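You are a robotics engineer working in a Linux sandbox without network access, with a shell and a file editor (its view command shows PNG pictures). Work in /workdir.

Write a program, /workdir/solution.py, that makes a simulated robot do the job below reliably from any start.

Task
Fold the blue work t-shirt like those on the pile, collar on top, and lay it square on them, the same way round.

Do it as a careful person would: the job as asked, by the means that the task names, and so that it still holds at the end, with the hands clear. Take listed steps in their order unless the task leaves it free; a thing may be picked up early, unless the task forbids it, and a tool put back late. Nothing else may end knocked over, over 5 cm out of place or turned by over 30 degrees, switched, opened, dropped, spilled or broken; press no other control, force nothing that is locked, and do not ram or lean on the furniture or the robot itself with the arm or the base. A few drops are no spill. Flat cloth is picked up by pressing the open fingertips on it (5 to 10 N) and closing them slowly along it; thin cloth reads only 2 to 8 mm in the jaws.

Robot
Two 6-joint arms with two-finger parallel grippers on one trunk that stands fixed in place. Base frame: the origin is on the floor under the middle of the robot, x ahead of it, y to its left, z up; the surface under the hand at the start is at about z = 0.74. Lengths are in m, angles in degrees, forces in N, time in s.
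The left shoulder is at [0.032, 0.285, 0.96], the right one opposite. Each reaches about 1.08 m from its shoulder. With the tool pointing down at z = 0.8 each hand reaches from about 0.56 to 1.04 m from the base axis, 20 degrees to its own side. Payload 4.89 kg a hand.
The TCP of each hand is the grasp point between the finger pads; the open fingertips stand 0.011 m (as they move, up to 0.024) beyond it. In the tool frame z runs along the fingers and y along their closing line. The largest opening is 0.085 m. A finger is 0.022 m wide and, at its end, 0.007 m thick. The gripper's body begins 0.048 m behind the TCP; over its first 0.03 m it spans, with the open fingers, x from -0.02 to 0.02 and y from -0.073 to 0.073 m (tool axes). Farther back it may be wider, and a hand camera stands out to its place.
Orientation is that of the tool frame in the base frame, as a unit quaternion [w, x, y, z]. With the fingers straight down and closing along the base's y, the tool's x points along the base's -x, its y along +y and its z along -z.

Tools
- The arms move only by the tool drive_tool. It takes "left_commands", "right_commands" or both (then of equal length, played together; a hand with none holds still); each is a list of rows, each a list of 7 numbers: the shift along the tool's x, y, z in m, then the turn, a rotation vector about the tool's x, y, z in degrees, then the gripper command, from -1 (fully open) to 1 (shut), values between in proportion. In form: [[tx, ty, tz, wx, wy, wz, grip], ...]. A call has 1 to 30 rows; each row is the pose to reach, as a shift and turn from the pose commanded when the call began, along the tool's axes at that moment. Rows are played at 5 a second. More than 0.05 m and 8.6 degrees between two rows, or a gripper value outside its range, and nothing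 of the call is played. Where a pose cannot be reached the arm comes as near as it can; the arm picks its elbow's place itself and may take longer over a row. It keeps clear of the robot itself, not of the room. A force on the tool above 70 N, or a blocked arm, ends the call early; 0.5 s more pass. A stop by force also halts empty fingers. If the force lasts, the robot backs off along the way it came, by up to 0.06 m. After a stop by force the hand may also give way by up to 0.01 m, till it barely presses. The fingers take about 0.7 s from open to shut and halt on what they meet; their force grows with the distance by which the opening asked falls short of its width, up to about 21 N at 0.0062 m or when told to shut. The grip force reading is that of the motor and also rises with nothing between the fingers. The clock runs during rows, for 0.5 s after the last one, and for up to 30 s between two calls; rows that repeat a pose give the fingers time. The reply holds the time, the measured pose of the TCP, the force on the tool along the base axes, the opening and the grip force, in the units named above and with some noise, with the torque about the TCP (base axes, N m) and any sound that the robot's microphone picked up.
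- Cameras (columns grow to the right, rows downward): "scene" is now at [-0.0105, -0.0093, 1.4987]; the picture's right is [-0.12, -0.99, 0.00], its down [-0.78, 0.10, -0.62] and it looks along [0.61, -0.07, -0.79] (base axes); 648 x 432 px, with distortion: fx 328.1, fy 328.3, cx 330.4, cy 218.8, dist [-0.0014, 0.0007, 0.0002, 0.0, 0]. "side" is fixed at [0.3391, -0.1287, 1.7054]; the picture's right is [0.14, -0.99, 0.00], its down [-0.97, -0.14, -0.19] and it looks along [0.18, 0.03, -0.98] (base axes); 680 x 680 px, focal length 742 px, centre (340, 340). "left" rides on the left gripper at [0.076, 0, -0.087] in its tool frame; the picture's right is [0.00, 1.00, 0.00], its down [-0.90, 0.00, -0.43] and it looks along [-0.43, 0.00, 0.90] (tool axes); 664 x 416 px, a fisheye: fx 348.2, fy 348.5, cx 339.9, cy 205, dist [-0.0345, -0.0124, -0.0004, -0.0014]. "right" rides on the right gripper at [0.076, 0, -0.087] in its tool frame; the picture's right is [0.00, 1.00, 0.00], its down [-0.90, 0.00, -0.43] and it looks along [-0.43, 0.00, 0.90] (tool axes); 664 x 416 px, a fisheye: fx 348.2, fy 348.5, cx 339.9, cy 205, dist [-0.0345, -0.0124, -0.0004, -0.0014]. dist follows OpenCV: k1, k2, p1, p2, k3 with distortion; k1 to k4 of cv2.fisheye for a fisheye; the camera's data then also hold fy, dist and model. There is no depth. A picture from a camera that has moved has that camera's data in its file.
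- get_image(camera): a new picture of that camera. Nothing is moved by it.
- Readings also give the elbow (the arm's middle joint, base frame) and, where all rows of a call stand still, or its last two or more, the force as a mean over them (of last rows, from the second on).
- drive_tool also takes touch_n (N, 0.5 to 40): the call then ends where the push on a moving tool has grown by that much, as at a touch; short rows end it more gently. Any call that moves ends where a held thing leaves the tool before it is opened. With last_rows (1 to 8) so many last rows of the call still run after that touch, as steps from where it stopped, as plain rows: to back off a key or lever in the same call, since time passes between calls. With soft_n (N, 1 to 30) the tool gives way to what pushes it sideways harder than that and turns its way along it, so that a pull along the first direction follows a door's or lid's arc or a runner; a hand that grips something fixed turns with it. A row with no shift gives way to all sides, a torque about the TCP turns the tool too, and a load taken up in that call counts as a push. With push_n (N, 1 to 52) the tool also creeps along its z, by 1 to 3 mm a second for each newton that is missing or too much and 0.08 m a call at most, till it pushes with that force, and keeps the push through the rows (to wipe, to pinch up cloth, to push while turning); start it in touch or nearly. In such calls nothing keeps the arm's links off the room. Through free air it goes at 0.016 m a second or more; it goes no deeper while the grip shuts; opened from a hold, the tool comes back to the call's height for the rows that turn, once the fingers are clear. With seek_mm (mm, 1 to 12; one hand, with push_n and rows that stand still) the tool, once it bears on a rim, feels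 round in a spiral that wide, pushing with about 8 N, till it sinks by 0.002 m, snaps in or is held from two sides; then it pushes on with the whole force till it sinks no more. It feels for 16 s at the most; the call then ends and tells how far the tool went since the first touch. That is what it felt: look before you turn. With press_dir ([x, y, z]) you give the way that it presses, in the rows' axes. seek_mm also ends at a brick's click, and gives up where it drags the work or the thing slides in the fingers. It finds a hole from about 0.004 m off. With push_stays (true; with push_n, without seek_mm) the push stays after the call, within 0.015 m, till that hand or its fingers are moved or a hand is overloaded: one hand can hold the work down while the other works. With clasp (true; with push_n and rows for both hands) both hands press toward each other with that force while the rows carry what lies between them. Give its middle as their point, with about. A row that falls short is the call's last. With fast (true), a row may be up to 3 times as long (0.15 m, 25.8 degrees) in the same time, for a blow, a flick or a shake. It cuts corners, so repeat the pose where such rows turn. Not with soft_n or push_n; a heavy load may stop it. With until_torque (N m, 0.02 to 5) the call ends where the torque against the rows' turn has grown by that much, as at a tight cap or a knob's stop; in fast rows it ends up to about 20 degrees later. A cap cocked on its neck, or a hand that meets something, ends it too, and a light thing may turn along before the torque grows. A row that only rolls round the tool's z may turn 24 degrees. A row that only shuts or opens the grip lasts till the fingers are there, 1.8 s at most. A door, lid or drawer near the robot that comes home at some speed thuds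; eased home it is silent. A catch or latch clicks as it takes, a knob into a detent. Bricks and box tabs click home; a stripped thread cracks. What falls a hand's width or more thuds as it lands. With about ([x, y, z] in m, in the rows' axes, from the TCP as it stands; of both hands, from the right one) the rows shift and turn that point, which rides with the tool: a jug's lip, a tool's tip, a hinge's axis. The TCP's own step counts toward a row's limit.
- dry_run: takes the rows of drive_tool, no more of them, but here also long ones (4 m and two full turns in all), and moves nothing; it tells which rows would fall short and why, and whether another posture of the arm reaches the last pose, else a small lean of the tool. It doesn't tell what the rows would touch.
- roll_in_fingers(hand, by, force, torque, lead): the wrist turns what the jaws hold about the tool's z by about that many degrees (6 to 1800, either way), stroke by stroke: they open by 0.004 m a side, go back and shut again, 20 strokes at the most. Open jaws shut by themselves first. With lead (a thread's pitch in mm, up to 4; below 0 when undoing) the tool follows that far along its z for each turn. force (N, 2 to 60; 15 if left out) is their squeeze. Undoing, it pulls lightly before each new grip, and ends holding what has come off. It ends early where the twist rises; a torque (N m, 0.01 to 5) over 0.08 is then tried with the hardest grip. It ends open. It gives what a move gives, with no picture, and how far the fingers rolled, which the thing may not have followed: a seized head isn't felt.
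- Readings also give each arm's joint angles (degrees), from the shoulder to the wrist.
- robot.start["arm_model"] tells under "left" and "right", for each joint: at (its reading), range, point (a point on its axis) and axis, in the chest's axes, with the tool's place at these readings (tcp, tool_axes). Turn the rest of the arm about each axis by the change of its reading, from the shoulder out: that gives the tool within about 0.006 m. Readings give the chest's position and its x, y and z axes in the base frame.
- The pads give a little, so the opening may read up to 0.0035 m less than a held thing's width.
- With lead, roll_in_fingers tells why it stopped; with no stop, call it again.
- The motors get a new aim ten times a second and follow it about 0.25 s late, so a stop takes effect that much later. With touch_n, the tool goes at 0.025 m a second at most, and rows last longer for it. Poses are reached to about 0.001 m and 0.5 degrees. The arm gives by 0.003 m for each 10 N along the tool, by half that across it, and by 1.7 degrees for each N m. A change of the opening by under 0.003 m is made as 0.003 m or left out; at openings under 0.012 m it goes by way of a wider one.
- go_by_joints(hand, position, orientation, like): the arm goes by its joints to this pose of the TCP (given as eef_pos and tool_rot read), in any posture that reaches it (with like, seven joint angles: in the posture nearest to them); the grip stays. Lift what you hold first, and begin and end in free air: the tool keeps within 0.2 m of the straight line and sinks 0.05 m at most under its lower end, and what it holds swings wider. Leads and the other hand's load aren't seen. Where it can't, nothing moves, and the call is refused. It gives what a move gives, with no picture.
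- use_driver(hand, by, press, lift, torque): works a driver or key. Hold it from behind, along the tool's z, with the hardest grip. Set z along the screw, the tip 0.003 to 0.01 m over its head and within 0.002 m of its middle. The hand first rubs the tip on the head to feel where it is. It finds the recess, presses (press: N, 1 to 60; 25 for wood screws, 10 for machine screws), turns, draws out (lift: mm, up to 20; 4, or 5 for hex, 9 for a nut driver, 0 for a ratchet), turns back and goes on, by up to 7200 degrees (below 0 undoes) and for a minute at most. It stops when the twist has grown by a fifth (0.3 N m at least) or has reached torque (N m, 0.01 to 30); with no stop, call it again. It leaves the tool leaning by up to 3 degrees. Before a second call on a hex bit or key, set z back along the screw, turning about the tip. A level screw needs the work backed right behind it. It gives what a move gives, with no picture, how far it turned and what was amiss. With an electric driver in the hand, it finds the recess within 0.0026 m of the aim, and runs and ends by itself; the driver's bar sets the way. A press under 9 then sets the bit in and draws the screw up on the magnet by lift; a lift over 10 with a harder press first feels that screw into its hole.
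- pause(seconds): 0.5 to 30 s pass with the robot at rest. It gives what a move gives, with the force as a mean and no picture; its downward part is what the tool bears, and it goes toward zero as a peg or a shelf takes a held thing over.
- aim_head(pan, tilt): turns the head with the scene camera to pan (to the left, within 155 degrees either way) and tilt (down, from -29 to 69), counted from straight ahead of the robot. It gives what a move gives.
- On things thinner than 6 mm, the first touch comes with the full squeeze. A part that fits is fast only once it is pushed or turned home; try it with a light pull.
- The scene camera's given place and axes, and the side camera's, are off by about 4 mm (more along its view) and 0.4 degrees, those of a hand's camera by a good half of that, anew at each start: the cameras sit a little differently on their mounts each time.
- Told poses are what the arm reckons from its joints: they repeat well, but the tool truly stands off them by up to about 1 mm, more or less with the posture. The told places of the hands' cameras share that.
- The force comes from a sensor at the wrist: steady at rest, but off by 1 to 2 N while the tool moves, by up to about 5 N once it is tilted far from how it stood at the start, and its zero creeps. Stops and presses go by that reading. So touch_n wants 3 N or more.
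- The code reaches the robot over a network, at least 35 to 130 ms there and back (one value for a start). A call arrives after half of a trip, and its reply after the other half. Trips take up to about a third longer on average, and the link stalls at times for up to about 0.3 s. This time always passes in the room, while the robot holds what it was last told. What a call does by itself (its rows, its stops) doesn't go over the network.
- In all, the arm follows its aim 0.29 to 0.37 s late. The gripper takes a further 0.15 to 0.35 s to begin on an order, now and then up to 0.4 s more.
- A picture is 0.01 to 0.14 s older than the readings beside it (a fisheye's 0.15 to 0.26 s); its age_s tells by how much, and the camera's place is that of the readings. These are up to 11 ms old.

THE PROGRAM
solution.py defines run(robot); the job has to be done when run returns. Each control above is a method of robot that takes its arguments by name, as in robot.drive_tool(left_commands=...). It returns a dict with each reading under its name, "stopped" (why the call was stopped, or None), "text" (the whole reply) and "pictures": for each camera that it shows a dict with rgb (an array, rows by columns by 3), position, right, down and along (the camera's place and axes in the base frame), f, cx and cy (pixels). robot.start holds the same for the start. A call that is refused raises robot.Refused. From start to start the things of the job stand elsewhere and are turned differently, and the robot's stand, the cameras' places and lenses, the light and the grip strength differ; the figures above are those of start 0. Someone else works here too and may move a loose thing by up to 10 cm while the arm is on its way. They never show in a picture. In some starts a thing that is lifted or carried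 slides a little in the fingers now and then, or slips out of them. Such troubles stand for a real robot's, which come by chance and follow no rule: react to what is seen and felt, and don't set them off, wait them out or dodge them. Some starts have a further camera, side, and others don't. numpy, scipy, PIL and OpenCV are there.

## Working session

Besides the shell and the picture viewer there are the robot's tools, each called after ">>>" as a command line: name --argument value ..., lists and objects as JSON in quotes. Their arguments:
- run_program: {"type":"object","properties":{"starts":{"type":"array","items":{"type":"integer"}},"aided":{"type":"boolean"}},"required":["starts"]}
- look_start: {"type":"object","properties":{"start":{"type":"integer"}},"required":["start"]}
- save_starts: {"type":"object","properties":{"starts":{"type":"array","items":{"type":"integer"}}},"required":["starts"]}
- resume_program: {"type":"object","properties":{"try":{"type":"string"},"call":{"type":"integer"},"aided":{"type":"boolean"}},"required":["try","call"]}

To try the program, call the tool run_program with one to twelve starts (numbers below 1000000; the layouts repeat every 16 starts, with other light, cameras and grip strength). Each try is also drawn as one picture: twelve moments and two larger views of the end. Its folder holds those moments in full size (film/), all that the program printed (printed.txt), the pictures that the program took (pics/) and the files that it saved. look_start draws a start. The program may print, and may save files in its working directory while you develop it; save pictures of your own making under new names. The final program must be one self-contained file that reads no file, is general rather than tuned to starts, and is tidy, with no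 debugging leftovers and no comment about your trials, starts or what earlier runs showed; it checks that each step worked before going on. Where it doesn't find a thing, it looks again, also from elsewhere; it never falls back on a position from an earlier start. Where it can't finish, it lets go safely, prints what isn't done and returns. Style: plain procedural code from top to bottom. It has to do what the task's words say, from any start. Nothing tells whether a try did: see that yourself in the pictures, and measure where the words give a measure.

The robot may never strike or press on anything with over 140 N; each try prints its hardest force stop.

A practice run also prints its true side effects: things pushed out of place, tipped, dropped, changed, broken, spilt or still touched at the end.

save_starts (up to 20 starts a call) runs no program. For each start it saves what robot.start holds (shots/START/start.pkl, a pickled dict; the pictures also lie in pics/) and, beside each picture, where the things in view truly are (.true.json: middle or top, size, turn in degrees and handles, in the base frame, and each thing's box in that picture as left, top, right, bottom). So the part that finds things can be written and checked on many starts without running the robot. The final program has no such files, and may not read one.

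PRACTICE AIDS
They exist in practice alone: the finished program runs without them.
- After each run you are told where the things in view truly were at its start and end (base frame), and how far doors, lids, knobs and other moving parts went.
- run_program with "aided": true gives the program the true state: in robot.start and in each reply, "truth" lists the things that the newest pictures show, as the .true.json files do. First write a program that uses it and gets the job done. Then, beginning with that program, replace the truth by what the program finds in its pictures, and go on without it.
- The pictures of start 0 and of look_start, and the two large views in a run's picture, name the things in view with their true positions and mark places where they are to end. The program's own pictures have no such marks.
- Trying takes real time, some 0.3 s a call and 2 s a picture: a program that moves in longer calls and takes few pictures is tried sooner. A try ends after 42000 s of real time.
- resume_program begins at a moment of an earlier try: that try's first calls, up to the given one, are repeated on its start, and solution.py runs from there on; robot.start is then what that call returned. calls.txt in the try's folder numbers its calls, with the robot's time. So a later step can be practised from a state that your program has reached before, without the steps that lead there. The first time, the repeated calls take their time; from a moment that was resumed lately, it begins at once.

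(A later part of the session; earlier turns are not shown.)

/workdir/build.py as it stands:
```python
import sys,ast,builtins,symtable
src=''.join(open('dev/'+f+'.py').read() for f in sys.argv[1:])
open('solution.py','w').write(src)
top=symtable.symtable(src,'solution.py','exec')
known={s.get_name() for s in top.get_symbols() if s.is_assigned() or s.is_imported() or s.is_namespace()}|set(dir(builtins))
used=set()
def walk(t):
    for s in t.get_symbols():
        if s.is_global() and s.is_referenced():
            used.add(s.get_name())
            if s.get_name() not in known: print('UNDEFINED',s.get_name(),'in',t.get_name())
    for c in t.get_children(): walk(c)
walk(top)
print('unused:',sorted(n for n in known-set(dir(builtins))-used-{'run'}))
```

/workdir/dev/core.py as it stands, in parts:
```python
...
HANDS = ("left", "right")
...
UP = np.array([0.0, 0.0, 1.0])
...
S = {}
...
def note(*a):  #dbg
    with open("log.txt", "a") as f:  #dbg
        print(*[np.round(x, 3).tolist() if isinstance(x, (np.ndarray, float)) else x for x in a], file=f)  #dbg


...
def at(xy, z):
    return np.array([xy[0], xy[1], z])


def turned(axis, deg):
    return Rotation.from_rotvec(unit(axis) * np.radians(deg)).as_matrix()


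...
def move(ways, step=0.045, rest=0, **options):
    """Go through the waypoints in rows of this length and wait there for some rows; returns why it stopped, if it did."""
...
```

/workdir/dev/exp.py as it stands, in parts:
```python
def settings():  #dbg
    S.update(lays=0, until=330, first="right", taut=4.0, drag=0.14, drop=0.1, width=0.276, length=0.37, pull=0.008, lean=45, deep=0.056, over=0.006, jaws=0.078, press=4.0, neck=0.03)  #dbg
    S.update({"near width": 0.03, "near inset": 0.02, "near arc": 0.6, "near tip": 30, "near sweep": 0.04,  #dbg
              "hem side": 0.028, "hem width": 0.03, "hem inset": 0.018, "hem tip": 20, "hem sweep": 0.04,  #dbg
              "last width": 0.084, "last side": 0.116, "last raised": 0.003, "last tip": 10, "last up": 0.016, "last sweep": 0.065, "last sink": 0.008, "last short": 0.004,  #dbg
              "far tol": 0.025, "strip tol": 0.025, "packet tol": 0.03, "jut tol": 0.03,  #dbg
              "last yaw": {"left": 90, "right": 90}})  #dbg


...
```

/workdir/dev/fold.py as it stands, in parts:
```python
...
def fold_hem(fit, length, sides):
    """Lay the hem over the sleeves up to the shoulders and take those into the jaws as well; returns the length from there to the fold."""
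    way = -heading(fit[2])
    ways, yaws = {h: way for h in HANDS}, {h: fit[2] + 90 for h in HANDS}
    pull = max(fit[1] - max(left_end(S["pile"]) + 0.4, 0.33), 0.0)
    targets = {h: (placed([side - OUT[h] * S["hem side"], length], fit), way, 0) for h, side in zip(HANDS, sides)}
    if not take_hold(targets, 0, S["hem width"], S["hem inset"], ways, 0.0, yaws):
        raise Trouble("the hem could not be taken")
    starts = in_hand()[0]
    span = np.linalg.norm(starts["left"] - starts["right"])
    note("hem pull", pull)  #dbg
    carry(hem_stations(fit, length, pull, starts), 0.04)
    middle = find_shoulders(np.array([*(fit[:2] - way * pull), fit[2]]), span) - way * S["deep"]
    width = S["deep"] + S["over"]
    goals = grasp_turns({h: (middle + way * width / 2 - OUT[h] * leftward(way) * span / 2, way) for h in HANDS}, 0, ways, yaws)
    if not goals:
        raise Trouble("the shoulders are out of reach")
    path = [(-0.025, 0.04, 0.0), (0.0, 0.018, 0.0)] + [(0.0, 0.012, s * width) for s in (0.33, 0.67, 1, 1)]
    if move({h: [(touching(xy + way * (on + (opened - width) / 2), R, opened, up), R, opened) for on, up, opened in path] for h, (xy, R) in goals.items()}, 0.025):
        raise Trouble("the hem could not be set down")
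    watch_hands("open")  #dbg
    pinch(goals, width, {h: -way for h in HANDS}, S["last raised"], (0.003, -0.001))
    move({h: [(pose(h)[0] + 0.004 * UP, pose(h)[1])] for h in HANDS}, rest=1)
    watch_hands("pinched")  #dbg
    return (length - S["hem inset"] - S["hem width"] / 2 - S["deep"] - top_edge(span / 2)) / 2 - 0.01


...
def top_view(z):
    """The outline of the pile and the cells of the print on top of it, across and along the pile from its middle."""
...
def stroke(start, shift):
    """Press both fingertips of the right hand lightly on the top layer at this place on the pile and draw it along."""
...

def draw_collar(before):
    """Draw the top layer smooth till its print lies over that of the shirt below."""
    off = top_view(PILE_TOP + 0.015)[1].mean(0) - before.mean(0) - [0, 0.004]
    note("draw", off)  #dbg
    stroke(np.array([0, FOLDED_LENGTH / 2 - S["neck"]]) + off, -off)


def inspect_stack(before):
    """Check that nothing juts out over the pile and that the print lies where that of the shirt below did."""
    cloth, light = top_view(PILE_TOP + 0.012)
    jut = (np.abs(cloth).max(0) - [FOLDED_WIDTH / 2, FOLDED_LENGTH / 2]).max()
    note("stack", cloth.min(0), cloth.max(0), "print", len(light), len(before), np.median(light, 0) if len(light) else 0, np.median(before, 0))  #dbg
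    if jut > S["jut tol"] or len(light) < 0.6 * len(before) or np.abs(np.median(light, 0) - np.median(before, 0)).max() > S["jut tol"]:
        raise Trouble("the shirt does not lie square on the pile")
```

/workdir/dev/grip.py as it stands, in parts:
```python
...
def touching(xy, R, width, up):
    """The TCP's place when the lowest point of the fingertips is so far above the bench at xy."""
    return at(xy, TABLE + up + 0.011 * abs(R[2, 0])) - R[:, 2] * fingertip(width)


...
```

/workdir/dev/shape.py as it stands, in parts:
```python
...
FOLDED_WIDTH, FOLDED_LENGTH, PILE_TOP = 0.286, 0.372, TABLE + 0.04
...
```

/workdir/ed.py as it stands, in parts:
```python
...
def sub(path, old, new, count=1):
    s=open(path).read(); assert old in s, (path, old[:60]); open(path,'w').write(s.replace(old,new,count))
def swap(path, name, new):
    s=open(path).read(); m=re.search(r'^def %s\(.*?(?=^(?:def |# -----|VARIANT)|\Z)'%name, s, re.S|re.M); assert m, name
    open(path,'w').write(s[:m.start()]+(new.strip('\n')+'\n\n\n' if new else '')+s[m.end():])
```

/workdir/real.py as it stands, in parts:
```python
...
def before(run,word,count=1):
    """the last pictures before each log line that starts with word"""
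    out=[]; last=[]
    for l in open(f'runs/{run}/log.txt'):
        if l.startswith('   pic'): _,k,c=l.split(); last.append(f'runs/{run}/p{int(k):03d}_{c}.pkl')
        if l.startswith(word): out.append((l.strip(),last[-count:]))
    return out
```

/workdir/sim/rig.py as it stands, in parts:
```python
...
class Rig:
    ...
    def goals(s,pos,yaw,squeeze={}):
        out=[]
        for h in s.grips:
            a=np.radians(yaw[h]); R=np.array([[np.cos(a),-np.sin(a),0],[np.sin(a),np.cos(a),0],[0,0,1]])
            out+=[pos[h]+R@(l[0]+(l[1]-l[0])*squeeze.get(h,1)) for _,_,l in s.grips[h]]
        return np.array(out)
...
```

```bash
cd /workdir && ls runs/022_start5 runs/022_start5/pics | head -100; cat runs/022_start5/calls.txt | tail -60; cat runs/022_start5/log.txt | cut -c1-260
```

```text
runs/022_start5:
calls.txt
d001_strip.png
d002_pile.png
d003_left_look.png
d004_right_look.png
d005_left_open.png
d006_right_open.png
d007_left_pinched.png
d008_right_pinched.png
d009_left_over.png
d010_right_over.png
d011_left_down.png
d012_right_down.png
d013_left_free.png
d014_right_free.png
d015_pile.png
d016_left_press.png
d017_right_press.png
d018_left_drawn.png
d019_right_drawn.png
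d020_pile.png
d021_head_end.png
d022_side_end.png
film
film.png
log.txt
p001_left.pkl
p002_right.pkl
p003_right.pkl
p004_right.pkl
p005_left.pkl
p006_right.pkl
p007_left.pkl
p008_right.pkl
p009_left.pkl
p010_right.pkl
p011_left.pkl
p012_right.pkl
p013_left.pkl
p014_right.pkl
p015_left.pkl
p016_right.pkl
p017_left.pkl
p018_right.pkl
p019_right.pkl
p020_left.pkl
p021_right.pkl
p022_left.pkl
p023_right.pkl
p024_right.pkl
p025_scene.pkl
pics
printed.txt
solution.py

runs/022_start5/pics:
126_right.json
126_right.png
128_left.json
128_left.png
129_right.json
129_right.png
131_right.json
131_right.png
134_right.json
134_right.png
136_left.json
136_left.png
137_right.json
137_right.png
142_left.json
142_left.png
143_right.json
143_right.png
145_left.json
145_left.png
146_right.json
146_right.png
150_left.json
150_left.png
151_right.json
151_right.png
155_left.json
155_left.png
156_right.json
156_right.png
158_left.json
158_left.png
159_right.json
159_right.png
162_left.json
162_left.png
163_right.json
163_right.png
166_right.json
166_right.png
171_left.json
171_left.png
172_right.json
94 147.8 s aim_head
95 147.8 s get_image
96 152.6 s drive_tool
97 152.6 s get_image
98 154.2 s drive_tool
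99 156.9 s drive_tool
100 159.3 s drive_tool
101 159.3 s get_image
102 159.4 s get_image
103 160.7 s drive_tool
104 160.8 s get_image
105 160.9 s get_image
106 163.7 s drive_tool
107 163.8 s get_image
108 165.4 s drive_tool
109 165.4 s get_image
110 168.1 s drive_tool
111 168.2 s get_image
112 168.2 s get_image
113 170.0 s drive_tool
114 172.4 s drive_tool
115 178.0 s drive_tool
116 178.0 s get_image
117 178.1 s get_image
118 181.1 s drive_tool
119 181.1 s get_image
120 181.2 s get_image
121 182.3 s drive_tool
122 185.3 s drive_tool
123 187.1 s drive_tool
124 187.2 s get_image
125 187.2 s get_image
126 194.5 s drive_tool
127 196.4 s drive_tool
128 196.4 s get_image
129 196.5 s get_image
130 201.5 s drive_tool
131 201.5 s get_image
132 201.6 s get_image
133 205.0 s drive_tool
134 205.1 s get_image
135 205.1 s get_image
136 208.7 s drive_tool
137 211.3 s drive_tool
138 211.4 s get_image
139 213.6 s drive_tool
140 214.7 s drive_tool
141 217.4 s drive_tool
142 217.4 s get_image
143 217.5 s get_image
144 218.8 s drive_tool
145 218.9 s get_image
146 219.0 s get_image
147 220.1 s drive_tool
148 222.2 s drive_tool
149 222.3 s get_image
150 224.2 s drive_tool
151 225.9 s aim_head
152 226.0 s get_image
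153 226.1 s get_image
t=160.7 n=3 real=1 | l [0.64  0.304 1.01 ] F[-0.3, 0.2, 0.2] w=0.0851 | r [ 0.632 -0.186  1.01 ] F[0.3, -0.3, 0.3] w=0.0851
   truth left [[0.671, -0.214, 0.747], [0.567, -0.229, 0.763], [0.696, 0.298, 0.767], [0.576, 0.323, 0.745]] [0.619, 0.44, 0.742] 0.53 0.771
   pic 1 left
   truth right [[0.671, -0.214, 0.747], [0.567, -0.229, 0.763], [0.696, 0.298, 0.767], [0.576, 0.323, 0.745]] [0.619, 0.44, 0.742] 0.53 0.771
   pic 2 right
strip side 1 [(0.07, 0.125), (0.12, 0.132), (0.16, 0.132), (0.21, 0.131), (0.25, 0.131), (0.5, 0.135), (0.54, 0.135), (0.58, 0.136), (0.62, 0.136)]
strip side -1 [(0.07, -0.15), (0.12, -0.149), (0.16, -0.15), (0.21, -0.149), (0.25, -0.146), (0.3, -0.147), (0.54, -0.148), (0.58, -0.145), (0.62, -0.144)]
strip [0.632, 0.454, -90.3] length 0.679 width 0.281
halves [0.135, 0.139, 0.14, 0.142, 0.144]
t=163.7 n=10 real=1 | l [0.64  0.304 1.01 ] F[0.1, -0.1, 0.3] w=0.0851 | r [ 0.37  -0.465  1.137] F[0.5, 0.4, 0.9] w=0.0851
   truth right [[0.671, -0.214, 0.747], [0.567, -0.229, 0.763], [0.696, 0.298, 0.767], [0.576, 0.323, 0.745]] [0.619, 0.44, 0.742] 0.53 0.771
   pic 3 right
pile seen [0.54, -0.48, -4.913] 0.266 [([0.538, -0.479, 0.769], -5.0), ([0.554, -0.482, 0.749], -8.0)]
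pile goal [0.54, -0.48, -4.913]
t=165.4 n=3 real=1 | l [0.64  0.304 1.01 ] F[0.3, 0.1, 0.5] w=0.0851 | r [ 0.37  -0.466  1.14 ] F[0.3, -0.2, 0.1] w=0.0851
   truth right [[0.671, -0.214, 0.747], [0.567, -0.229, 0.763], [0.696, 0.298, 0.767], [0.576, 0.323, 0.745]] [0.619, 0.44, 0.742] 0.53 0.771
   pic 4 right
t=168.1 n=9 real=1 | l [ 0.737 -0.225  0.883] F[0.5, 0.2, 0.0] w=0.0453 | r [ 0.508 -0.224  0.884] F[1.4, -0.6, 0.8] w=0.0453
   truth left [[0.671, -0.214, 0.747], [0.567, -0.229, 0.763], [0.696, 0.298, 0.767], [0.576, 0.323, 0.745]] [0.619, 0.44, 0.742] 0.53 0.771
   pic 5 left
   truth right [[0.671, -0.214, 0.747], [0.567, -0.229, 0.763], [0.696, 0.298, 0.767], [0.576, 0.323, 0.745]] [0.619, 0.44, 0.742] 0.53 0.771
   pic 6 right
target left [0.74, -0.225] [0.005, 1.0] 0 -> [0.74, -0.222] [0.005, 1.0]
target right [0.516, -0.224] [0.005, 1.0] 0 -> [0.516, -0.231] [0.005, 1.0]
t=170.0 n=5 real=9 | l [ 0.737 -0.204  0.768] F[0.3, 0.8, 6.2] w=0.0304 | r [ 0.509 -0.212  0.769] F[0.5, -0.8, 11.3] w=0.0308
t=172.4 n=5 real=36 | l [ 0.736 -0.191  0.769] F[0.1, -0.7, 12.0] w=0.0044 | r [ 0.509 -0.198  0.769] F[1.4, -1.9, 13.9] w=0.0039
hem pull 0.124
t=178.0 n=23 real=86 | l [0.745 0.166 0.844] F[-0.4, 0.2, 0.0] w=0.0039 | r [0.514 0.153 0.842] F[0.0, 0.3, 0.8] w=0.0039
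   truth left [[0.685, 0.143, 0.827], [0.569, 0.153, 0.823], [0.697, 0.194, 0.767], [0.578, 0.222, 0.745]] [0.622, 0.339, 0.742] 0.32 0.832
   pic 7 left
   truth right [[0.685, 0.143, 0.827], [0.569, 0.153, 0.823], [0.697, 0.194, 0.767], [0.578, 0.222, 0.745]] [0.622, 0.339, 0.742] 0.32 0.832
   pic 8 right
shoulders [0.749, 0.337] [0.523, 0.334] guess [0.631, 0.312]
t=181.1 n=11 real=44 | l [0.754 0.31  0.773] F[-0.8, 0.0, 0.8] w=0.0623 | r [0.524 0.31  0.77 ] F[1.0, -1.4, 2.0] w=0.0621
   truth left [[0.683, 0.284, 0.779], [0.568, 0.293, 0.774], [0.698, 0.225, 0.755], [0.575, 0.252, 0.745]] [0.626, 0.364, 0.742] 0.28 0.781
   pic 9 left
   truth right [[0.683, 0.284, 0.779], [0.568, 0.293, 0.774], [0.698, 0.225, 0.755], [0.575, 0.252, 0.745]] [0.626, 0.364, 0.742] 0.28 0.781
   pic 10 right
t=182.3 n=2 real=16 | l [0.754 0.309 0.768] F[-2.4, -1.2, 9.9] w=0.0633 | r [0.524 0.311 0.766] F[-0.3, -2.7, 9.3] w=0.0628
t=185.3 n=5 real=54 | l [0.757 0.278 0.774] F[0.3, -1.6, 17.9] w=0.008 | r [0.525 0.282 0.771] F[0.0, 0.9, 18.4] w=0.0189
t=187.1 n=2 real=28 | l [0.757 0.278 0.774] F[-0.2, -1.3, 10.3] w=0.0076 | r [0.525 0.282 0.773] F[1.4, 0.7, 12.1] w=0.0085
   truth left [[0.687, 0.266, 0.784], [0.568, 0.281, 0.775], [0.698, 0.223, 0.755], [0.576, 0.248, 0.745]] [0.63, 0.326, 0.748] 0.25 0.786
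   pic 11 left
   truth right [[0.687, 0.266, 0.784], [0.568, 0.281, 0.775], [0.698, 0.223, 0.755], [0.576, 0.248, 0.745]] [0.63, 0.326, 0.748] 0.25 0.786
   pic 12 right
last grip [0.637, 0.281] 0.223 0.276
t=194.5 n=30 real=94 | l [ 0.404 -0.262  1.102] F[-1.2, -1.4, -0.9] w=0.0069 | r [ 0.343 -0.491  1.108] F[0.1, 1.2, 0.2] w=0.0071
t=196.4 n=6 real=23 | l [ 0.338 -0.339  1.108] F[-0.9, -0.4, -1.0] w=0.0069 | r [ 0.318 -0.577  1.11 ] F[0.6, 2.1, -0.7] w=0.0069
   truth left [[0.361, -0.4, 1.097], [0.338, -0.529, 1.097], [0.328, -0.409, 1.004], [0.321, -0.52, 1.022]] [0.285, -0.464, 1.095] 0.07 1.114
   pic 13 left
   truth right [[0.361, -0.4, 1.097], [0.338, -0.529, 1.097], [0.328, -0.409, 1.004], [0.322, -0.52, 1.022]] [0.285, -0.464, 1.095] 0.07 1.114
   pic 14 right
t=201.5 n=20 real=64 | l [ 0.633 -0.361  0.819] F[-3.4, -0.3, 2.0] w=0.0069 | r [ 0.612 -0.602  0.82 ] F[-2.0, 2.5, 2.1] w=0.0071
   truth left [[0.656, -0.421, 0.811], [0.632, -0.554, 0.801], [0.549, -0.429, 0.79], [0.555, -0.54, 0.799]] [0.602, -0.494, 0.832] 0.25 0.849
   pic 15 left
   truth right [[0.656, -0.421, 0.811], [0.632, -0.554, 0.802], [0.549, -0.429, 0.79], [0.555, -0.54, 0.799]] [0.603, -0.494, 0.832] 0.25 0.849
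   pic 16 right
sweep 0.065 left [-0.2  -0.49 -0.85] [ 0.24 -0.53 -0.81] right [-0.19  0.02 -0.98] [-0.19  0.02 -0.98]
t=205.0 n=13 real=35 | l [ 0.705 -0.368  0.872] F[-0.1, 1.0, -0.8] w=0.0347 | r [ 0.694 -0.61   0.872] F[-0.1, 0.2, 0.1] w=0.0352
   truth left [[0.669, -0.441, 0.781], [0.64, -0.549, 0.79], [0.551, -0.429, 0.79], [0.556, -0.538, 0.801]] [0.661, -0.494, 0.785] 0.26 0.829
   pic 17 left
   truth right [[0.669, -0.441, 0.781], [0.64, -0.549, 0.79], [0.551, -0.429, 0.79], [0.556, -0.538, 0.801]] [0.661, -0.494, 0.785] 0.26 0.829
   pic 18 right
t=208.7 n=14 real=2 | l [0.42  0.62  1.049] F[0.1, 0.4, -0.2] w=0.0449 | r [ 0.694 -0.61   0.872] F[-0.3, 0.2, 0.0] w=0.0352
t=211.3 n=9 real=1 | l [0.421 0.62  1.049] F[0.4, 0.1, 0.0] w=0.0449 | r [ 0.369 -0.467  1.14 ] F[-0.2, 0.1, 0.5] w=0.0851
   truth right [[0.669, -0.441, 0.781], [0.64, -0.549, 0.79], [0.551, -0.429, 0.79], [0.556, -0.538, 0.801]] [0.661, -0.494, 0.785] 0.26 0.829
   pic 19 right
draw [-0.003, -0.017]
t=213.6 n=7 real=1 | l [0.421 0.62  1.049] F[-0.1, 0.3, 0.5] w=0.0449 | r [ 0.678 -0.496  0.872] F[0.2, -0.4, -0.7] w=0.0805
t=214.7 n=2 real=2 | l [0.421 0.62  1.049] F[0.0, 0.5, 0.4] w=0.0449 | r [ 0.678 -0.496  0.807] F[0.5, 0.8, 0.3] w=0.0805
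   >> stopped in row 10 (right hand): the force on the tool changed by as much as was asked; the commanded pose now lies on the row's line, as far along as the tool got
t=217.4 n=10 real=22 | l [0.421 0.62  1.049] F[-0.1, 0.1, 0.5] w=0.0449 | r [ 0.678 -0.496  0.792] F[0.6, -0.2, 0.1] w=0.0805
   truth left [[0.669, -0.441, 0.781], [0.64, -0.549, 0.79], [0.551, -0.429, 0.79], [0.556, -0.538, 0.801]] [0.661, -0.494, 0.785] 0.26 0.829
   pic 20 left
   truth right [[0.669, -0.441, 0.781], [0.64, -0.549, 0.79], [0.551, -0.429, 0.79], [0.556, -0.538, 0.801]] [0.661, -0.494, 0.785] 0.26 0.829
   pic 21 right
t=218.8 n=3 real=15 | l [0.421 0.62  1.049] F[-0.1, 0.0, 0.6] w=0.0449 | r [ 0.695 -0.494  0.789] F[-1.1, -1.8, 2.4] w=0.0805
   truth left [[0.671, -0.441, 0.78], [0.641, -0.549, 0.789], [0.553, -0.429, 0.789], [0.558, -0.538, 0.8]] [0.663, -0.495, 0.784] 0.26 0.828
   pic 22 left
   truth right [[0.671, -0.441, 0.78], [0.641, -0.549, 0.789], [0.553, -0.429, 0.789], [0.558, -0.538, 0.8]] [0.663, -0.495, 0.784] 0.26 0.828
   pic 23 right
t=220.1 n=2 real=7 | l [0.421 0.62  1.049] F[0.3, 0.0, 0.3] w=0.0449 | r [ 0.694 -0.494  0.873] F[0.6, -0.6, -0.6] w=0.0805
t=222.2 n=7 real=3 | l [0.421 0.62  1.049] F[0.4, 0.3, 0.2] w=0.0449 | r [ 0.37  -0.465  1.138] F[0.3, 0.7, 0.2] w=0.0851
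   truth right [[0.671, -0.441, 0.781], [0.641, -0.549, 0.79], [0.553, -0.429, 0.79], [0.558, -0.538, 0.801]] [0.663, -0.495, 0.785] 0.26 0.829
   pic 24 right
stack [-0.152, -0.196] [0.138, 0.142] print 847 1049 [-0.004, -0.084] [-0.002, -0.076]
t=224.2 n=3 real=1 | l [0.42 0.62 1.05] F[0.0, 0.6, 0.3] w=0.0449 | r [ 0.42 -0.4   1.05] F[0.0, -0.9, 0.5] w=0.0453
   truth scene [[0.671, -0.441, 0.781], [0.641, -0.549, 0.79], [0.553, -0.429, 0.79], [0.558, -0.538, 0.801]] [0.663, -0.495, 0.785] 0.26 0.829
   pic 25 scene
```

```bash
cd /workdir && export OMP_NUM_THREADS=1 OPENBLAS_NUM_THREADS=1 && R=runs/022_start5 && python3 mont.py 3 1800 $R/d005_left_open.png $R/d007_left_pinched.png $R/d009_left_over.png $R/d011_left_down.png $R/d013_left_free.png $R/d014_right_free.png $R/d002_pile.png $R/d020_pile.png $R/d017_right_press.png; cat mont.py tops.py real.py
```

```text
import sys,glob,cv2,numpy as np,os
def mont(files,out,cols=3,w=640):
    ims=[]
    for f in files:
        im=cv2.imread(f); s=w/im.shape[1]; im=cv2.resize(im,None,fx=s,fy=s,interpolation=cv2.INTER_AREA if s<1 else cv2.INTER_CUBIC)
        cv2.putText(im,os.path.basename(f)[:-4],(5,18),0,0.6,(0,0,255),2); ims.append(im)
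    rows=[]
    for a in range(0,len(ims),cols):
        r=ims[a:a+cols]; h=max(i.shape[0] for i in r)
        row=np.zeros((h,w*cols,3),'u1')
        for k,i in enumerate(r): row[:i.shape[0],k*w:k*w+i.shape[1]]=i[:,:w]
        rows.append(row)
    cv2.imwrite(out,np.vstack(rows))
if __name__=='__main__':
    cols=int(sys.argv[1]); w=int(sys.argv[2]); mont(sys.argv[3:],'v/m0.png',cols,w)
import cv2,glob,numpy as np,sys,os
ims=[]; C=int(os.environ.get('C',4))
for spec in sys.argv[1:]:
    r,k,n=spec.split(':')
    for f in sorted(glob.glob(f'runs/{r}_start{k}/d{int(n):03d}*' if n.isdigit() else f'runs/{r}_start{k}/d*{n}.png')):
        im=cv2.imread(f)
        if im.shape[:2]!=(400,700): continue
        im=im[40:380,70:510].copy(); im=(255*(im/255.)**0.7).astype('u1')
        cv2.putText(im,f'{r} {k} {f.split("/")[-1][:-4]}',(5,15),0,0.5,(0,0,255),1); ims.append(im)
while len(ims)%C: ims.append(ims[0]*0)
out=np.vstack([np.hstack(ims[i:i+C]) for i in range(0,len(ims),C)])
if out.shape[1]>1800: out=cv2.resize(out,None,fx=1800/out.shape[1],fy=1800/out.shape[1],interpolation=cv2.INTER_AREA)
cv2.imwrite('v/m0.png',out)
import pickle, glob, sys
import solution as M
from solution import *
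M.note=lambda *a: None
M.save=lambda *a: None
def load(f):
    d=pickle.load(open(f,'rb')); S.update(now=d['now'],pile=d['pile'],bench=d['bench']); p=dict(d['pic']); p['rgb']=cv2.imdecode(p['rgb'],1)
    dump=pickle.dump; M.open=lambda *a: None; pickle.dump=lambda *a: None
    try: pic=picture(d['camera'],{'pictures':{d['camera']:p}})
    finally: pickle.dump=dump; del M.open
    return pic,d
def before(run,word,count=1):
    """the last pictures before each log line that starts with word"""
    out=[]; last=[]
    for l in open(f'runs/{run}/log.txt'):
        if l.startswith('   pic'): _,k,c=l.split(); last.append(f'runs/{run}/p{int(k):03d}_{c}.pkl')
        if l.startswith(word): out.append((l.strip(),last[-count:]))
    return out
```

```bash
cd /workdir && R=runs/022_start5 && python3 mont.py 3 600 $R/d005_left_open.png $R/d007_left_pinched.png $R/d009_left_over.png $R/d011_left_down.png $R/d013_left_free.png $R/d014_right_free.png $R/d002_pile.png $R/d020_pile.png $R/d017_right_press.png && echo ok
```

```text
ok
```

View /workdir/v/m0.png

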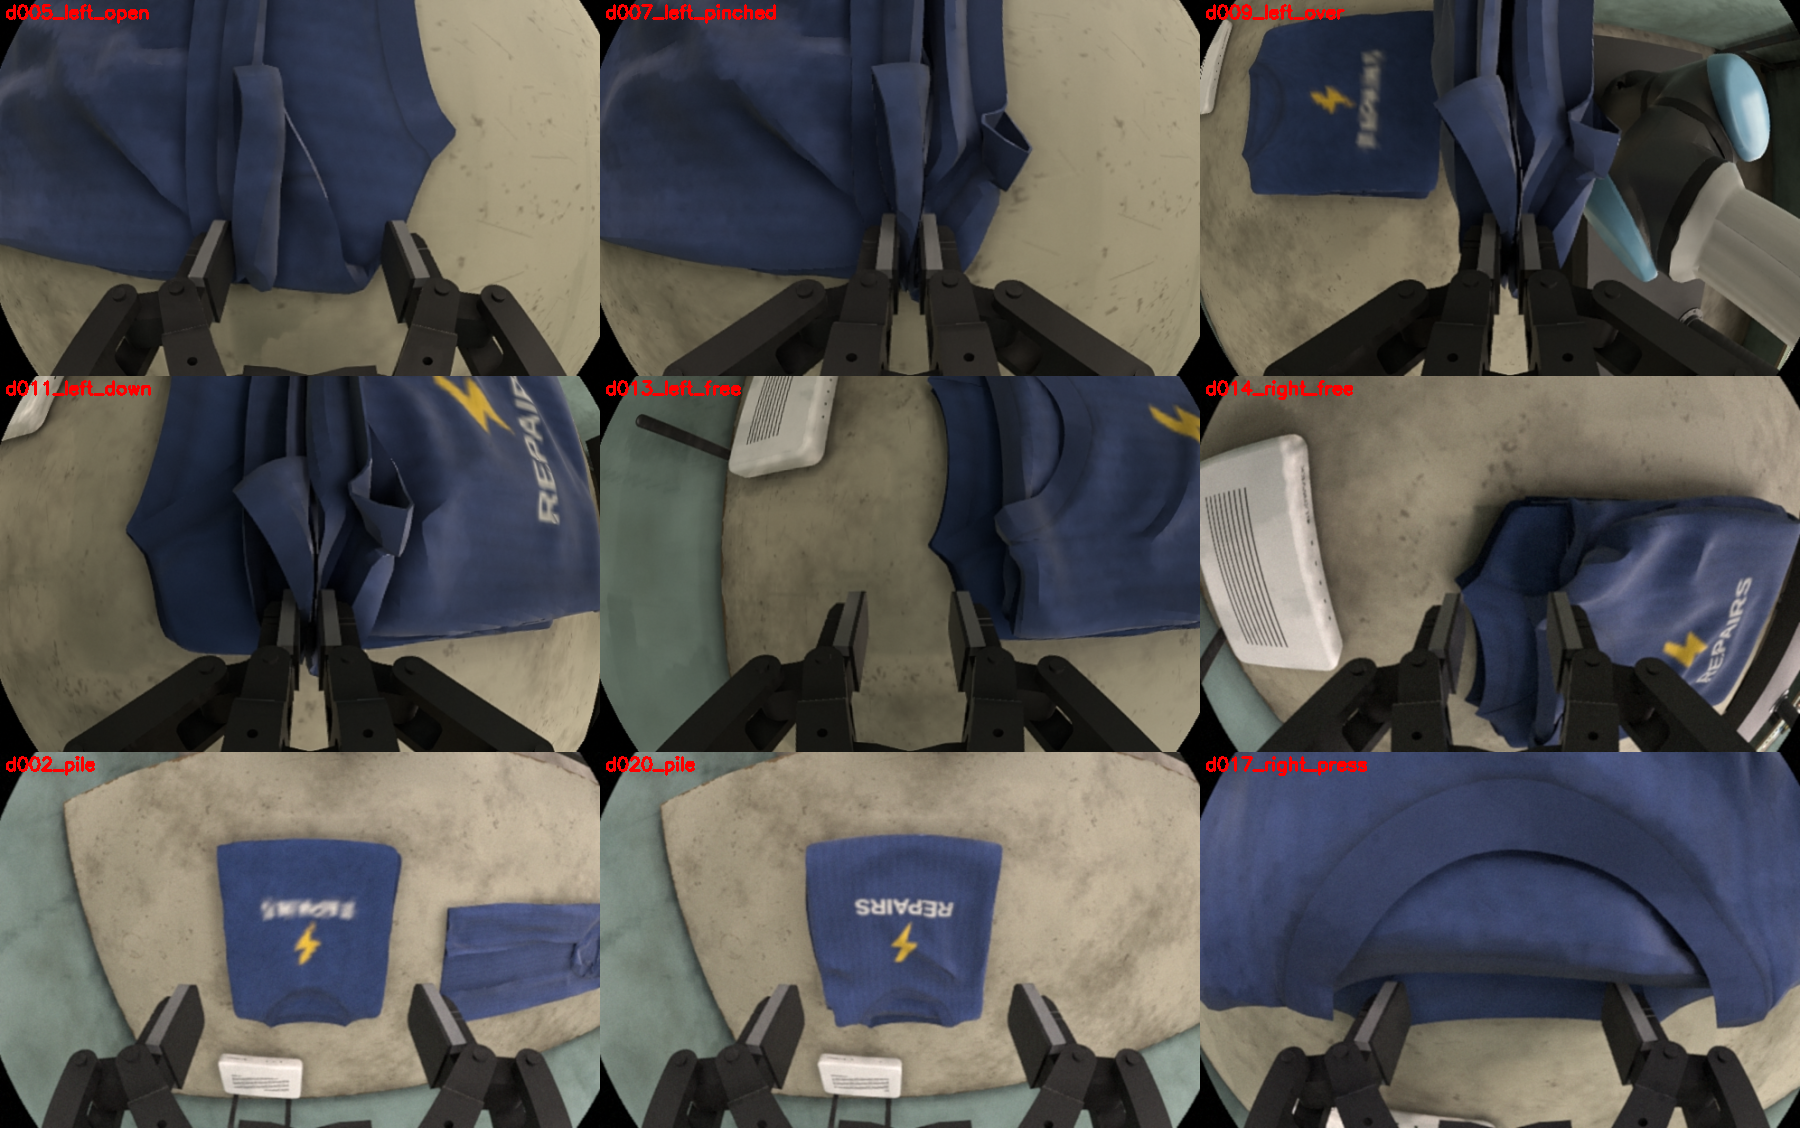

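```bash
cd /workdir && cat ed.py && cat sim/r5.py | head -80 && cp -r dev old/dev022
```

```text
import re
def sub(path, old, new, count=1):
    s=open(path).read(); assert old in s, (path, old[:60]); open(path,'w').write(s.replace(old,new,count))
def swap(path, name, new):
    s=open(path).read(); m=re.search(r'^def %s\(.*?(?=^(?:def |# -----|VARIANT)|\Z)'%name, s, re.S|re.M); assert m, name
    open(path,'w').write(s[:m.start()]+(new.strip('\n')+'\n\n\n' if new else '')+s[m.end():])
from bot import *
import traceback
def one(seed):
    G,b,S=prepare(seed,**{**params(14),"mu_self":0.5}); t0=time.time(); G['print']=lambda *a,**k:k and print(*a,**k)
    def spread():
        G['withdraw'](G['HANDS']); top=max(G['left_end'](S['pile'])+0.11+0.675,min(0.3,S['bench']['left']-0.08)); S['until']=0
        S.update({'strip tol':1,'packet tol':1})
        if len(sys.argv)>1 and '=' in sys.argv[1]: S.update(eval(sys.argv[1].replace('=',':')))
        c=b.c; a,d=c.U[:,0].copy(),c.U[:,1]; z=np.full(len(a),T+0.0013); h=0.14; a=-a
        m=a>h; z[m]+=0.003; a[m]=2*h-a[m]
        x=max(G['lay_start']()+0.14,S['bench']['front']+0.03)+0.372; c.X[:,0]=x+a; c.X[:,1]=top-d; c.X[:,2]=z; c.V[:]=0; c.still=0; b.idle(1); S['shirt']=np.array([x,top-0.3])
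        r=G['inspect_side'](np.array([x,top,-90.]))
        return r[0],r[1],r[2],G['edge_line'](r[3],np.array([0,-1.]))
    G['spread_out']=spread
    for n in ('inspect_strip','lay_on_pile',): hook(G,n,before=lambda *a,n=n:b.snap(n,size=0.75,px=200))
    try: G['run'](b)
    except Exception: b.warn.insert(0,traceback.format_exc()[-400:])
    tr=[l[:170].strip() for l in open('log.txt') if l.startswith(('TROUBLE','pile goal','shoulders','hem pull','draw','no grasp','travel','stack'))]
    b.snap('end',b.pile[:2],0.75,200); b.film+=b.film[-1:]*3; return b.film[:3],f'{seed} t={b.t:.0f} real={time.time()-t0:.0f} {score(b)} home {(b.pile-b.home).round(3)} {b.warn[:2]} {tr}'
batch(one,[int(a) for a in sys.argv[1:] if '=' not in a],-9)
```

```bash
cd /workdir && export OMP_NUM_THREADS=1 OPENBLAS_NUM_THREADS=1 && cat > /tmp/e.py <<'EOF'
from ed import sub, swap
sub('dev/fold.py','''    path = [(-0.025, 0.04, 0.0), (0.0, 0.018, 0.0)] + [(0.0, 0.012, s * width) for s in (0.33, 0.67, 1, 1)]
    if move({h: [(touching(xy + way * (on + (opened - width) / 2), R, opened, up), R, opened) for on, up, opened in path] for h, (xy, R) in goals.items()}, 0.025):
''','''
    def finger(xy, R, on, up, opened, lean):
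        tilt = turned(np.cross(at(way, 0), UP), lean)
        return touching(xy + way * (on - width / 2), tilt @ R, opened, up) + tilt @ at(way * opened / 2, 0), tilt @ R, opened

    path = [(-0.025, 0.04, 0.0, 15), (0.0, 0.02, 0.0, 20)] + [(0.0, 0.018, s * width, 20) for s in (0.33, 0.67, 1, 1, 1)] + [(0.0, 0.008, width, 0)]
    if move({h: [finger(*goals[h], *step) for step in path] for h in HANDS}, 0.025):
''')
swap('dev/fold.py','draw_collar','''
def draw_collar(before):
    """Draw the top layer smooth till its print lies over that of the shirt below."""
    start = np.array([0.0, S["jaws"] + S["neck"]])
    for k in range(3):
        off = top_view(PILE_TOP + 0.015)[1].mean(0) - before.mean(0) - [0, 0.004]
        note("draw", off)  #dbg
        if k and off[1] > -0.004:
            break
        shift = np.array([0, min(-off[1] + 0.004, 0.03)])
        stroke(start, shift)
        start = start + shift
''')
sub('dev/exp.py','press=4.0, neck=0.03','press=3.0, neck=0.025')
EOF
PYTHONPATH=. python3 /tmp/e.py && python3 build.py core shape survey grip spread fold exp res && (cd sim && timeout 300 python3 r5.py 5 | cut -c1-900)
```

```text
unused: ['TIME_LIMIT']
5 t=114 real=28 far -0.9 near -2.1 left +1.6 right -0.3 neck +2.4 fill 0.92 front 0.95 top 6.6 home [0. 0. 0.] [] ['pile goal [0.535, -0.478, -4.916]', 'hem pull 0.133', 'shoulders [0.722, 0.332] [0.502, 0.332] guess [0.613, 0.313]', 'draw [0.004, -0.034]', 'draw [0.004, -0.034]', 'draw [0.004, -0.034]', 'stack [-0.144, -0.188] [0.152, 0.192] print 784 932 [0.006, -0.078] [0.0, -0.046]', 'TROUBLE the shirt does not lie square on the pile']
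```

>>> resume_program --try "021_start5" --call 102 --aided true

```text
start 5: the program ran to its end; ended at 246 s after 73 calls; force stops 0; side effects: none; picture: runs/023_start5/film.png
truly, at the start (base frame, m): blue work t-shirt middle [0.486, 0.077, 0.781], its own corners (two of the hem, then the upper outer ends) [[0.345, 0.098, 0.742], [0.483, 0.095, 0.741], [0.414, -0.013, 0.743], [0.405, 0.144, 0.741]], the middle of its top edge [0.626, 0.091, 0.749], 13% lying open; folded blue work t-shirt middle [0.538, -0.479, 0.769], turned -95.0 degrees; folded blue work t-shirt middle [0.554, -0.482, 0.749], turned -98.0 degrees
truly, at the end (base frame, m): blue work t-shirt middle [0.506, -0.479, 0.791], its own corners (two of the hem, then the upper outer ends) [[0.662, -0.439, 0.781], [0.648, -0.543, 0.784], [0.543, -0.42, 0.795], [0.552, -0.532, 0.793]], the middle of its top edge [0.694, -0.502, 0.781], 29% lying open; folded blue work t-shirt middle [0.538, -0.479, 0.769], turned -95.0 degrees; folded blue work t-shirt middle [0.554, -0.482, 0.749], turned -98.0 degrees
```

```bash
cd /workdir; R=runs/023_start5; sed -n '/hem pull/,$p' $R/log.txt | grep -v "pic \|truth left" | cut -c1-200; ls $R | grep "^d0" | tr '\n' ' '; python3 mont.py 3 600 $R/d005_* $R/d006_* $R/d007_* $R/d011_* $R/d013_* $R/d014_* $R/d*_right_press.png $R/d*_right_drawn.png $R/d0[1-9]*_pile.png
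```

```text
hem pull 0.124
t=177.5 n=23 real=52 | l [0.751 0.162 0.844] F[-0.6, 0.0, 0.5] w=0.0028 | r [0.516 0.154 0.841] F[0.6, 0.0, -0.1] w=0.0039
   truth right [[0.695, 0.14, 0.831], [0.572, 0.15, 0.825], [0.696, 0.198, 0.767], [0.576, 0.226, 0.745]] [0.622, 0.343, 0.742] 0.31 0.841
shoulders [0.746, 0.34] [0.522, 0.339] guess [0.631, 0.312]
t=181.3 n=15 real=37 | l [0.752 0.314 0.771] F[-1.4, 0.0, 2.1] w=0.0623 | r [0.523 0.315 0.767] F[0.4, 0.8, 3.4] w=0.0628
   truth right [[0.687, 0.281, 0.777], [0.572, 0.275, 0.774], [0.7, 0.222, 0.754], [0.577, 0.243, 0.745]] [0.621, 0.358, 0.742] 0.28 0.783
t=183.8 n=2 real=28 | l [0.751 0.313 0.767] F[-0.1, -0.9, 11.0] w=0.0633 | r [0.523 0.314 0.764] F[0.6, -2.5, 10.5] w=0.0633
t=185.9 n=5 real=28 | l [0.754 0.284 0.772] F[-1.7, 3.7, 17.5] w=0.0087 | r [0.523 0.286 0.771] F[2.2, 1.2, 16.4] w=0.0097
t=187.0 n=2 real=17 | l [0.754 0.284 0.773] F[0.0, 3.2, 11.2] w=0.0071 | r [0.524 0.285 0.772] F[2.5, 1.2, 10.1] w=0.0092
   truth right [[0.69, 0.273, 0.778], [0.569, 0.268, 0.773], [0.699, 0.22, 0.756], [0.578, 0.242, 0.745]] [0.62, 0.317, 0.749] 0.25 0.784
last grip [0.635, 0.285] 0.222 0.276
t=194.3 n=30 real=110 | l [ 0.406 -0.262  1.107] F[-1.5, -1.3, -1.2] w=0.0053 | r [ 0.34  -0.491  1.104] F[0.1, 1.3, 0.2] w=0.0085
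t=196.2 n=6 real=30 | l [ 0.339 -0.34   1.109] F[-1.1, -0.4, -0.4] w=0.0053 | r [ 0.317 -0.577  1.11 ] F[0.8, 1.8, -0.7] w=0.0085
   truth right [[0.358, -0.4, 1.1], [0.35, -0.533, 1.088], [0.329, -0.404, 0.987], [0.316, -0.515, 1.008]] [0.296, -0.474, 1.092] 0.06 1.111
t=201.4 n=20 real=78 | l [ 0.624 -0.364  0.823] F[-3.9, -0.1, 6.5] w=0.0053 | r [ 0.612 -0.602  0.821] F[-2.4, 2.4, 3.1] w=0.0087
   truth right [[0.654, -0.428, 0.8], [0.637, -0.551, 0.791], [0.539, -0.421, 0.797], [0.544, -0.532, 0.794]] [0.588, -0.501, 0.811] 0.25 0.827
sweep 0.065 left [ 0.11 -0.36 -0.93] [ 0.42 -0.38 -0.82] right [-0.19  0.02 -0.98] [-0.19  0.02 -0.98]
t=204.9 n=13 real=38 | l [ 0.7   -0.371  0.874] F[0.6, 0.8, -0.7] w=0.0352 | r [ 0.694 -0.609  0.872] F[0.1, 0.3, -0.3] w=0.0347
   truth right [[0.662, -0.44, 0.781], [0.646, -0.543, 0.79], [0.543, -0.42, 0.796], [0.549, -0.532, 0.796]] [0.674, -0.5, 0.781] 0.28 0.819
t=208.8 n=14 real=2 | l [0.416 0.62  1.045] F[0.3, 0.2, -0.3] w=0.0453 | r [ 0.694 -0.609  0.872] F[-0.6, 0.5, 0.3] w=0.0347
t=211.3 n=9 real=1 | l [0.416 0.62  1.045] F[0.0, 0.5, 0.3] w=0.0453 | r [ 0.369 -0.468  1.139] F[0.0, 0.3, 0.4] w=0.0849
   truth right [[0.662, -0.44, 0.781], [0.646, -0.543, 0.79], [0.543, -0.42, 0.796], [0.549, -0.532, 0.796]] [0.674, -0.5, 0.781] 0.28 0.819
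draw [0.007, -0.016]
t=213.3 n=6 real=1 | l [0.416 0.62  1.045] F[-0.2, 0.1, 0.5] w=0.0453 | r [ 0.642 -0.491  0.873] F[0.1, -0.4, 1.2] w=0.08
t=214.4 n=2 real=4 | l [0.416 0.62  1.045] F[0.0, 0.1, 0.4] w=0.0453 | r [ 0.643 -0.49   0.806] F[-0.5, -0.4, 0.2] w=0.08
   >> stopped in row 7 (right hand): the force on the tool changed by as much as was asked; the commanded pose now lies on the row's line, as far along as the tool got
t=216.3 n=9 real=17 | l [0.416 0.62  1.045] F[-0.3, 0.5, 0.6] w=0.0453 | r [ 0.644 -0.491  0.798] F[0.4, -0.1, 2.2] w=0.0805
   truth right [[0.661, -0.439, 0.781], [0.647, -0.544, 0.783], [0.543, -0.42, 0.796], [0.549, -0.532, 0.796]] [0.676, -0.498, 0.781] 0.28 0.819
t=217.8 n=3 real=11 | l [0.416 0.62  1.045] F[0.1, 0.4, 0.5] w=0.0453 | r [ 0.662 -0.493  0.797] F[-0.8, 0.5, 0.1] w=0.08
   truth right [[0.662, -0.439, 0.781], [0.647, -0.544, 0.783], [0.543, -0.42, 0.796], [0.549, -0.532, 0.794]] [0.68, -0.498, 0.781] 0.28 0.819
t=219.2 n=2 real=7 | l [0.416 0.62  1.045] F[0.0, 0.7, 0.4] w=0.0453 | r [ 0.662 -0.492  0.872] F[0.3, 0.5, -0.4] w=0.08
t=221.3 n=7 real=1 | l [0.416 0.62  1.045] F[0.5, 0.6, 0.3] w=0.0453 | r [ 0.371 -0.466  1.14 ] F[0.0, -0.6, 0.6] w=0.0849
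   truth right [[0.662, -0.439, 0.781], [0.647, -0.543, 0.785], [0.543, -0.42, 0.796], [0.549, -0.532, 0.794]] [0.679, -0.498, 0.781] 0.28 0.819
draw [0.006, -0.015]
t=223.5 n=6 real=1 | l [0.416 0.62  1.046] F[-0.3, 0.2, 0.5] w=0.0453 | r [ 0.662 -0.494  0.872] F[0.3, -0.3, 0.1] w=0.08
t=224.6 n=2 real=0 | l [0.416 0.62  1.045] F[-0.4, 0.2, 0.0] w=0.0453 | r [ 0.663 -0.492  0.807] F[0.0, -0.4, 0.5] w=0.08
   >> stopped in row 10 (right hand): the force on the tool changed by as much as was asked; the commanded pose now lies on the row's line, as far along as the tool got
t=227.1 n=10 real=15 | l [0.416 0.62  1.045] F[-0.4, 0.2, 0.1] w=0.0453 | r [ 0.663 -0.492  0.794] F[0.3, -0.6, 1.8] w=0.08
   truth right [[0.662, -0.439, 0.78], [0.646, -0.544, 0.781], [0.543, -0.42, 0.796], [0.549, -0.532, 0.794]] [0.679, -0.498, 0.781] 0.28 0.819
t=228.6 n=3 real=13 | l [0.416 0.62  1.045] F[-0.2, 0.0, 0.3] w=0.0453 | r [ 0.681 -0.494  0.794] F[-2.4, 0.1, 3.4] w=0.0805
   truth right [[0.663, -0.439, 0.781], [0.648, -0.544, 0.783], [0.543, -0.42, 0.795], [0.552, -0.533, 0.793]] [0.695, -0.5, 0.781] 0.29 0.821
t=229.8 n=2 real=12 | l [0.416 0.62  1.045] F[0.1, 0.2, 0.4] w=0.0453 | r [ 0.681 -0.494  0.871] F[0.2, 0.1, 0.4] w=0.08
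t=231.9 n=7 real=1 | l [0.416 0.62  1.045] F[0.0, 0.0, 0.6] w=0.0453 | r [ 0.372 -0.466  1.141] F[0.8, -0.5, 0.1] w=0.0849
   truth right [[0.662, -0.439, 0.781], [0.648, -0.543, 0.784], [0.543, -0.42, 0.796], [0.551, -0.532, 0.793]] [0.689, -0.5, 0.781] 0.28 0.819
draw [0.003, -0.012]
t=234.1 n=7 real=1 | l [0.416 0.62  1.045] F[0.3, 0.7, 0.0] w=0.0453 | r [ 0.68  -0.494  0.87 ] F[0.0, -0.3, 0.4] w=0.08
t=235.3 n=2 real=1 | l [0.416 0.62  1.045] F[0.0, 0.2, 0.0] w=0.0453 | r [ 0.682 -0.495  0.806] F[-0.2, -0.3, 0.2] w=0.08
   >> stopped in row 9 (right hand): the force on the tool changed by as much as was asked; the commanded pose now lies on the row's line, as far along as the tool got
t=237.8 n=9 real=14 | l [0.416 0.62  1.045] F[-0.1, 0.2, 0.0] w=0.0453 | r [ 0.682 -0.494  0.794] F[0.4, 0.3, 1.4] w=0.08
   truth right [[0.662, -0.439, 0.781], [0.648, -0.543, 0.784], [0.543, -0.42, 0.796], [0.551, -0.532, 0.793]] [0.689, -0.5, 0.781] 0.28 0.819
t=239.1 n=2 real=14 | l [0.416 0.62  1.045] F[-0.4, 0.3, 0.4] w=0.0453 | r [ 0.696 -0.495  0.793] F[-2.2, -0.6, 3.8] w=0.0805
   truth right [[0.662, -0.439, 0.781], [0.648, -0.543, 0.784], [0.544, -0.42, 0.795], [0.553, -0.532, 0.793]] [0.701, -0.501, 0.781] 0.29 0.823
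t=240.4 n=2 real=10 | l [0.416 0.62  1.045] F[0.0, 0.5, -0.1] w=0.0453 | r [ 0.698 -0.495  0.872] F[0.3, -0.3, -0.2] w=0.08
t=242.5 n=7 real=3 | l [0.416 0.62  1.045] F[-0.1, 0.4, 0.4] w=0.0453 | r [ 0.372 -0.466  1.141] F[0.6, 0.2, 0.2] w=0.0849
   truth right [[0.662, -0.439, 0.781], [0.648, -0.543, 0.784], [0.543, -0.42, 0.795], [0.552, -0.532, 0.793]] [0.694, -0.502, 0.781] 0.29 0.82
stack [-0.146, -0.198] [0.142, 0.158] print 923 1071 [0.004, -0.08] [0.0, -0.076]
t=244.5 n=3 real=1 | l [0.42 0.62 1.05] F[-0.7, 0.4, -0.1] w=0.0453 | r [ 0.42  -0.401  1.05 ] F[0.4, -0.2, 0.3] w=0.0449
   truth scene [[0.662, -0.439, 0.781], [0.648, -0.543, 0.784], [0.543, -0.42, 0.795], [0.552, -0.532, 0.793]] [0.694, -0.502, 0.781] 0.29 0.82
d001_strip.png d002_pile.png d003_left_look.png d004_right_look.png d005_left_open.png d006_right_open.png d007_left_pinched.png d008_right_pinched.png d009_left_over.png d010_right_over.png d011_left_down.png d012_right_down.png d013_left_free.png d014_right_free.png d015_pile.png d016_left_press.png d017_right_press.png d018_left_drawn.png d019_right_drawn.png d020_pile.png d021_left_press.png d022_right_press.png d023_left_drawn.png d024_right_drawn.png d025_pile.png d026_left_press.png d027_right_press.png d028_left_drawn.png d029_right_drawn.png d030_pile.png d031_head_end.png d032_side_end.png 
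```

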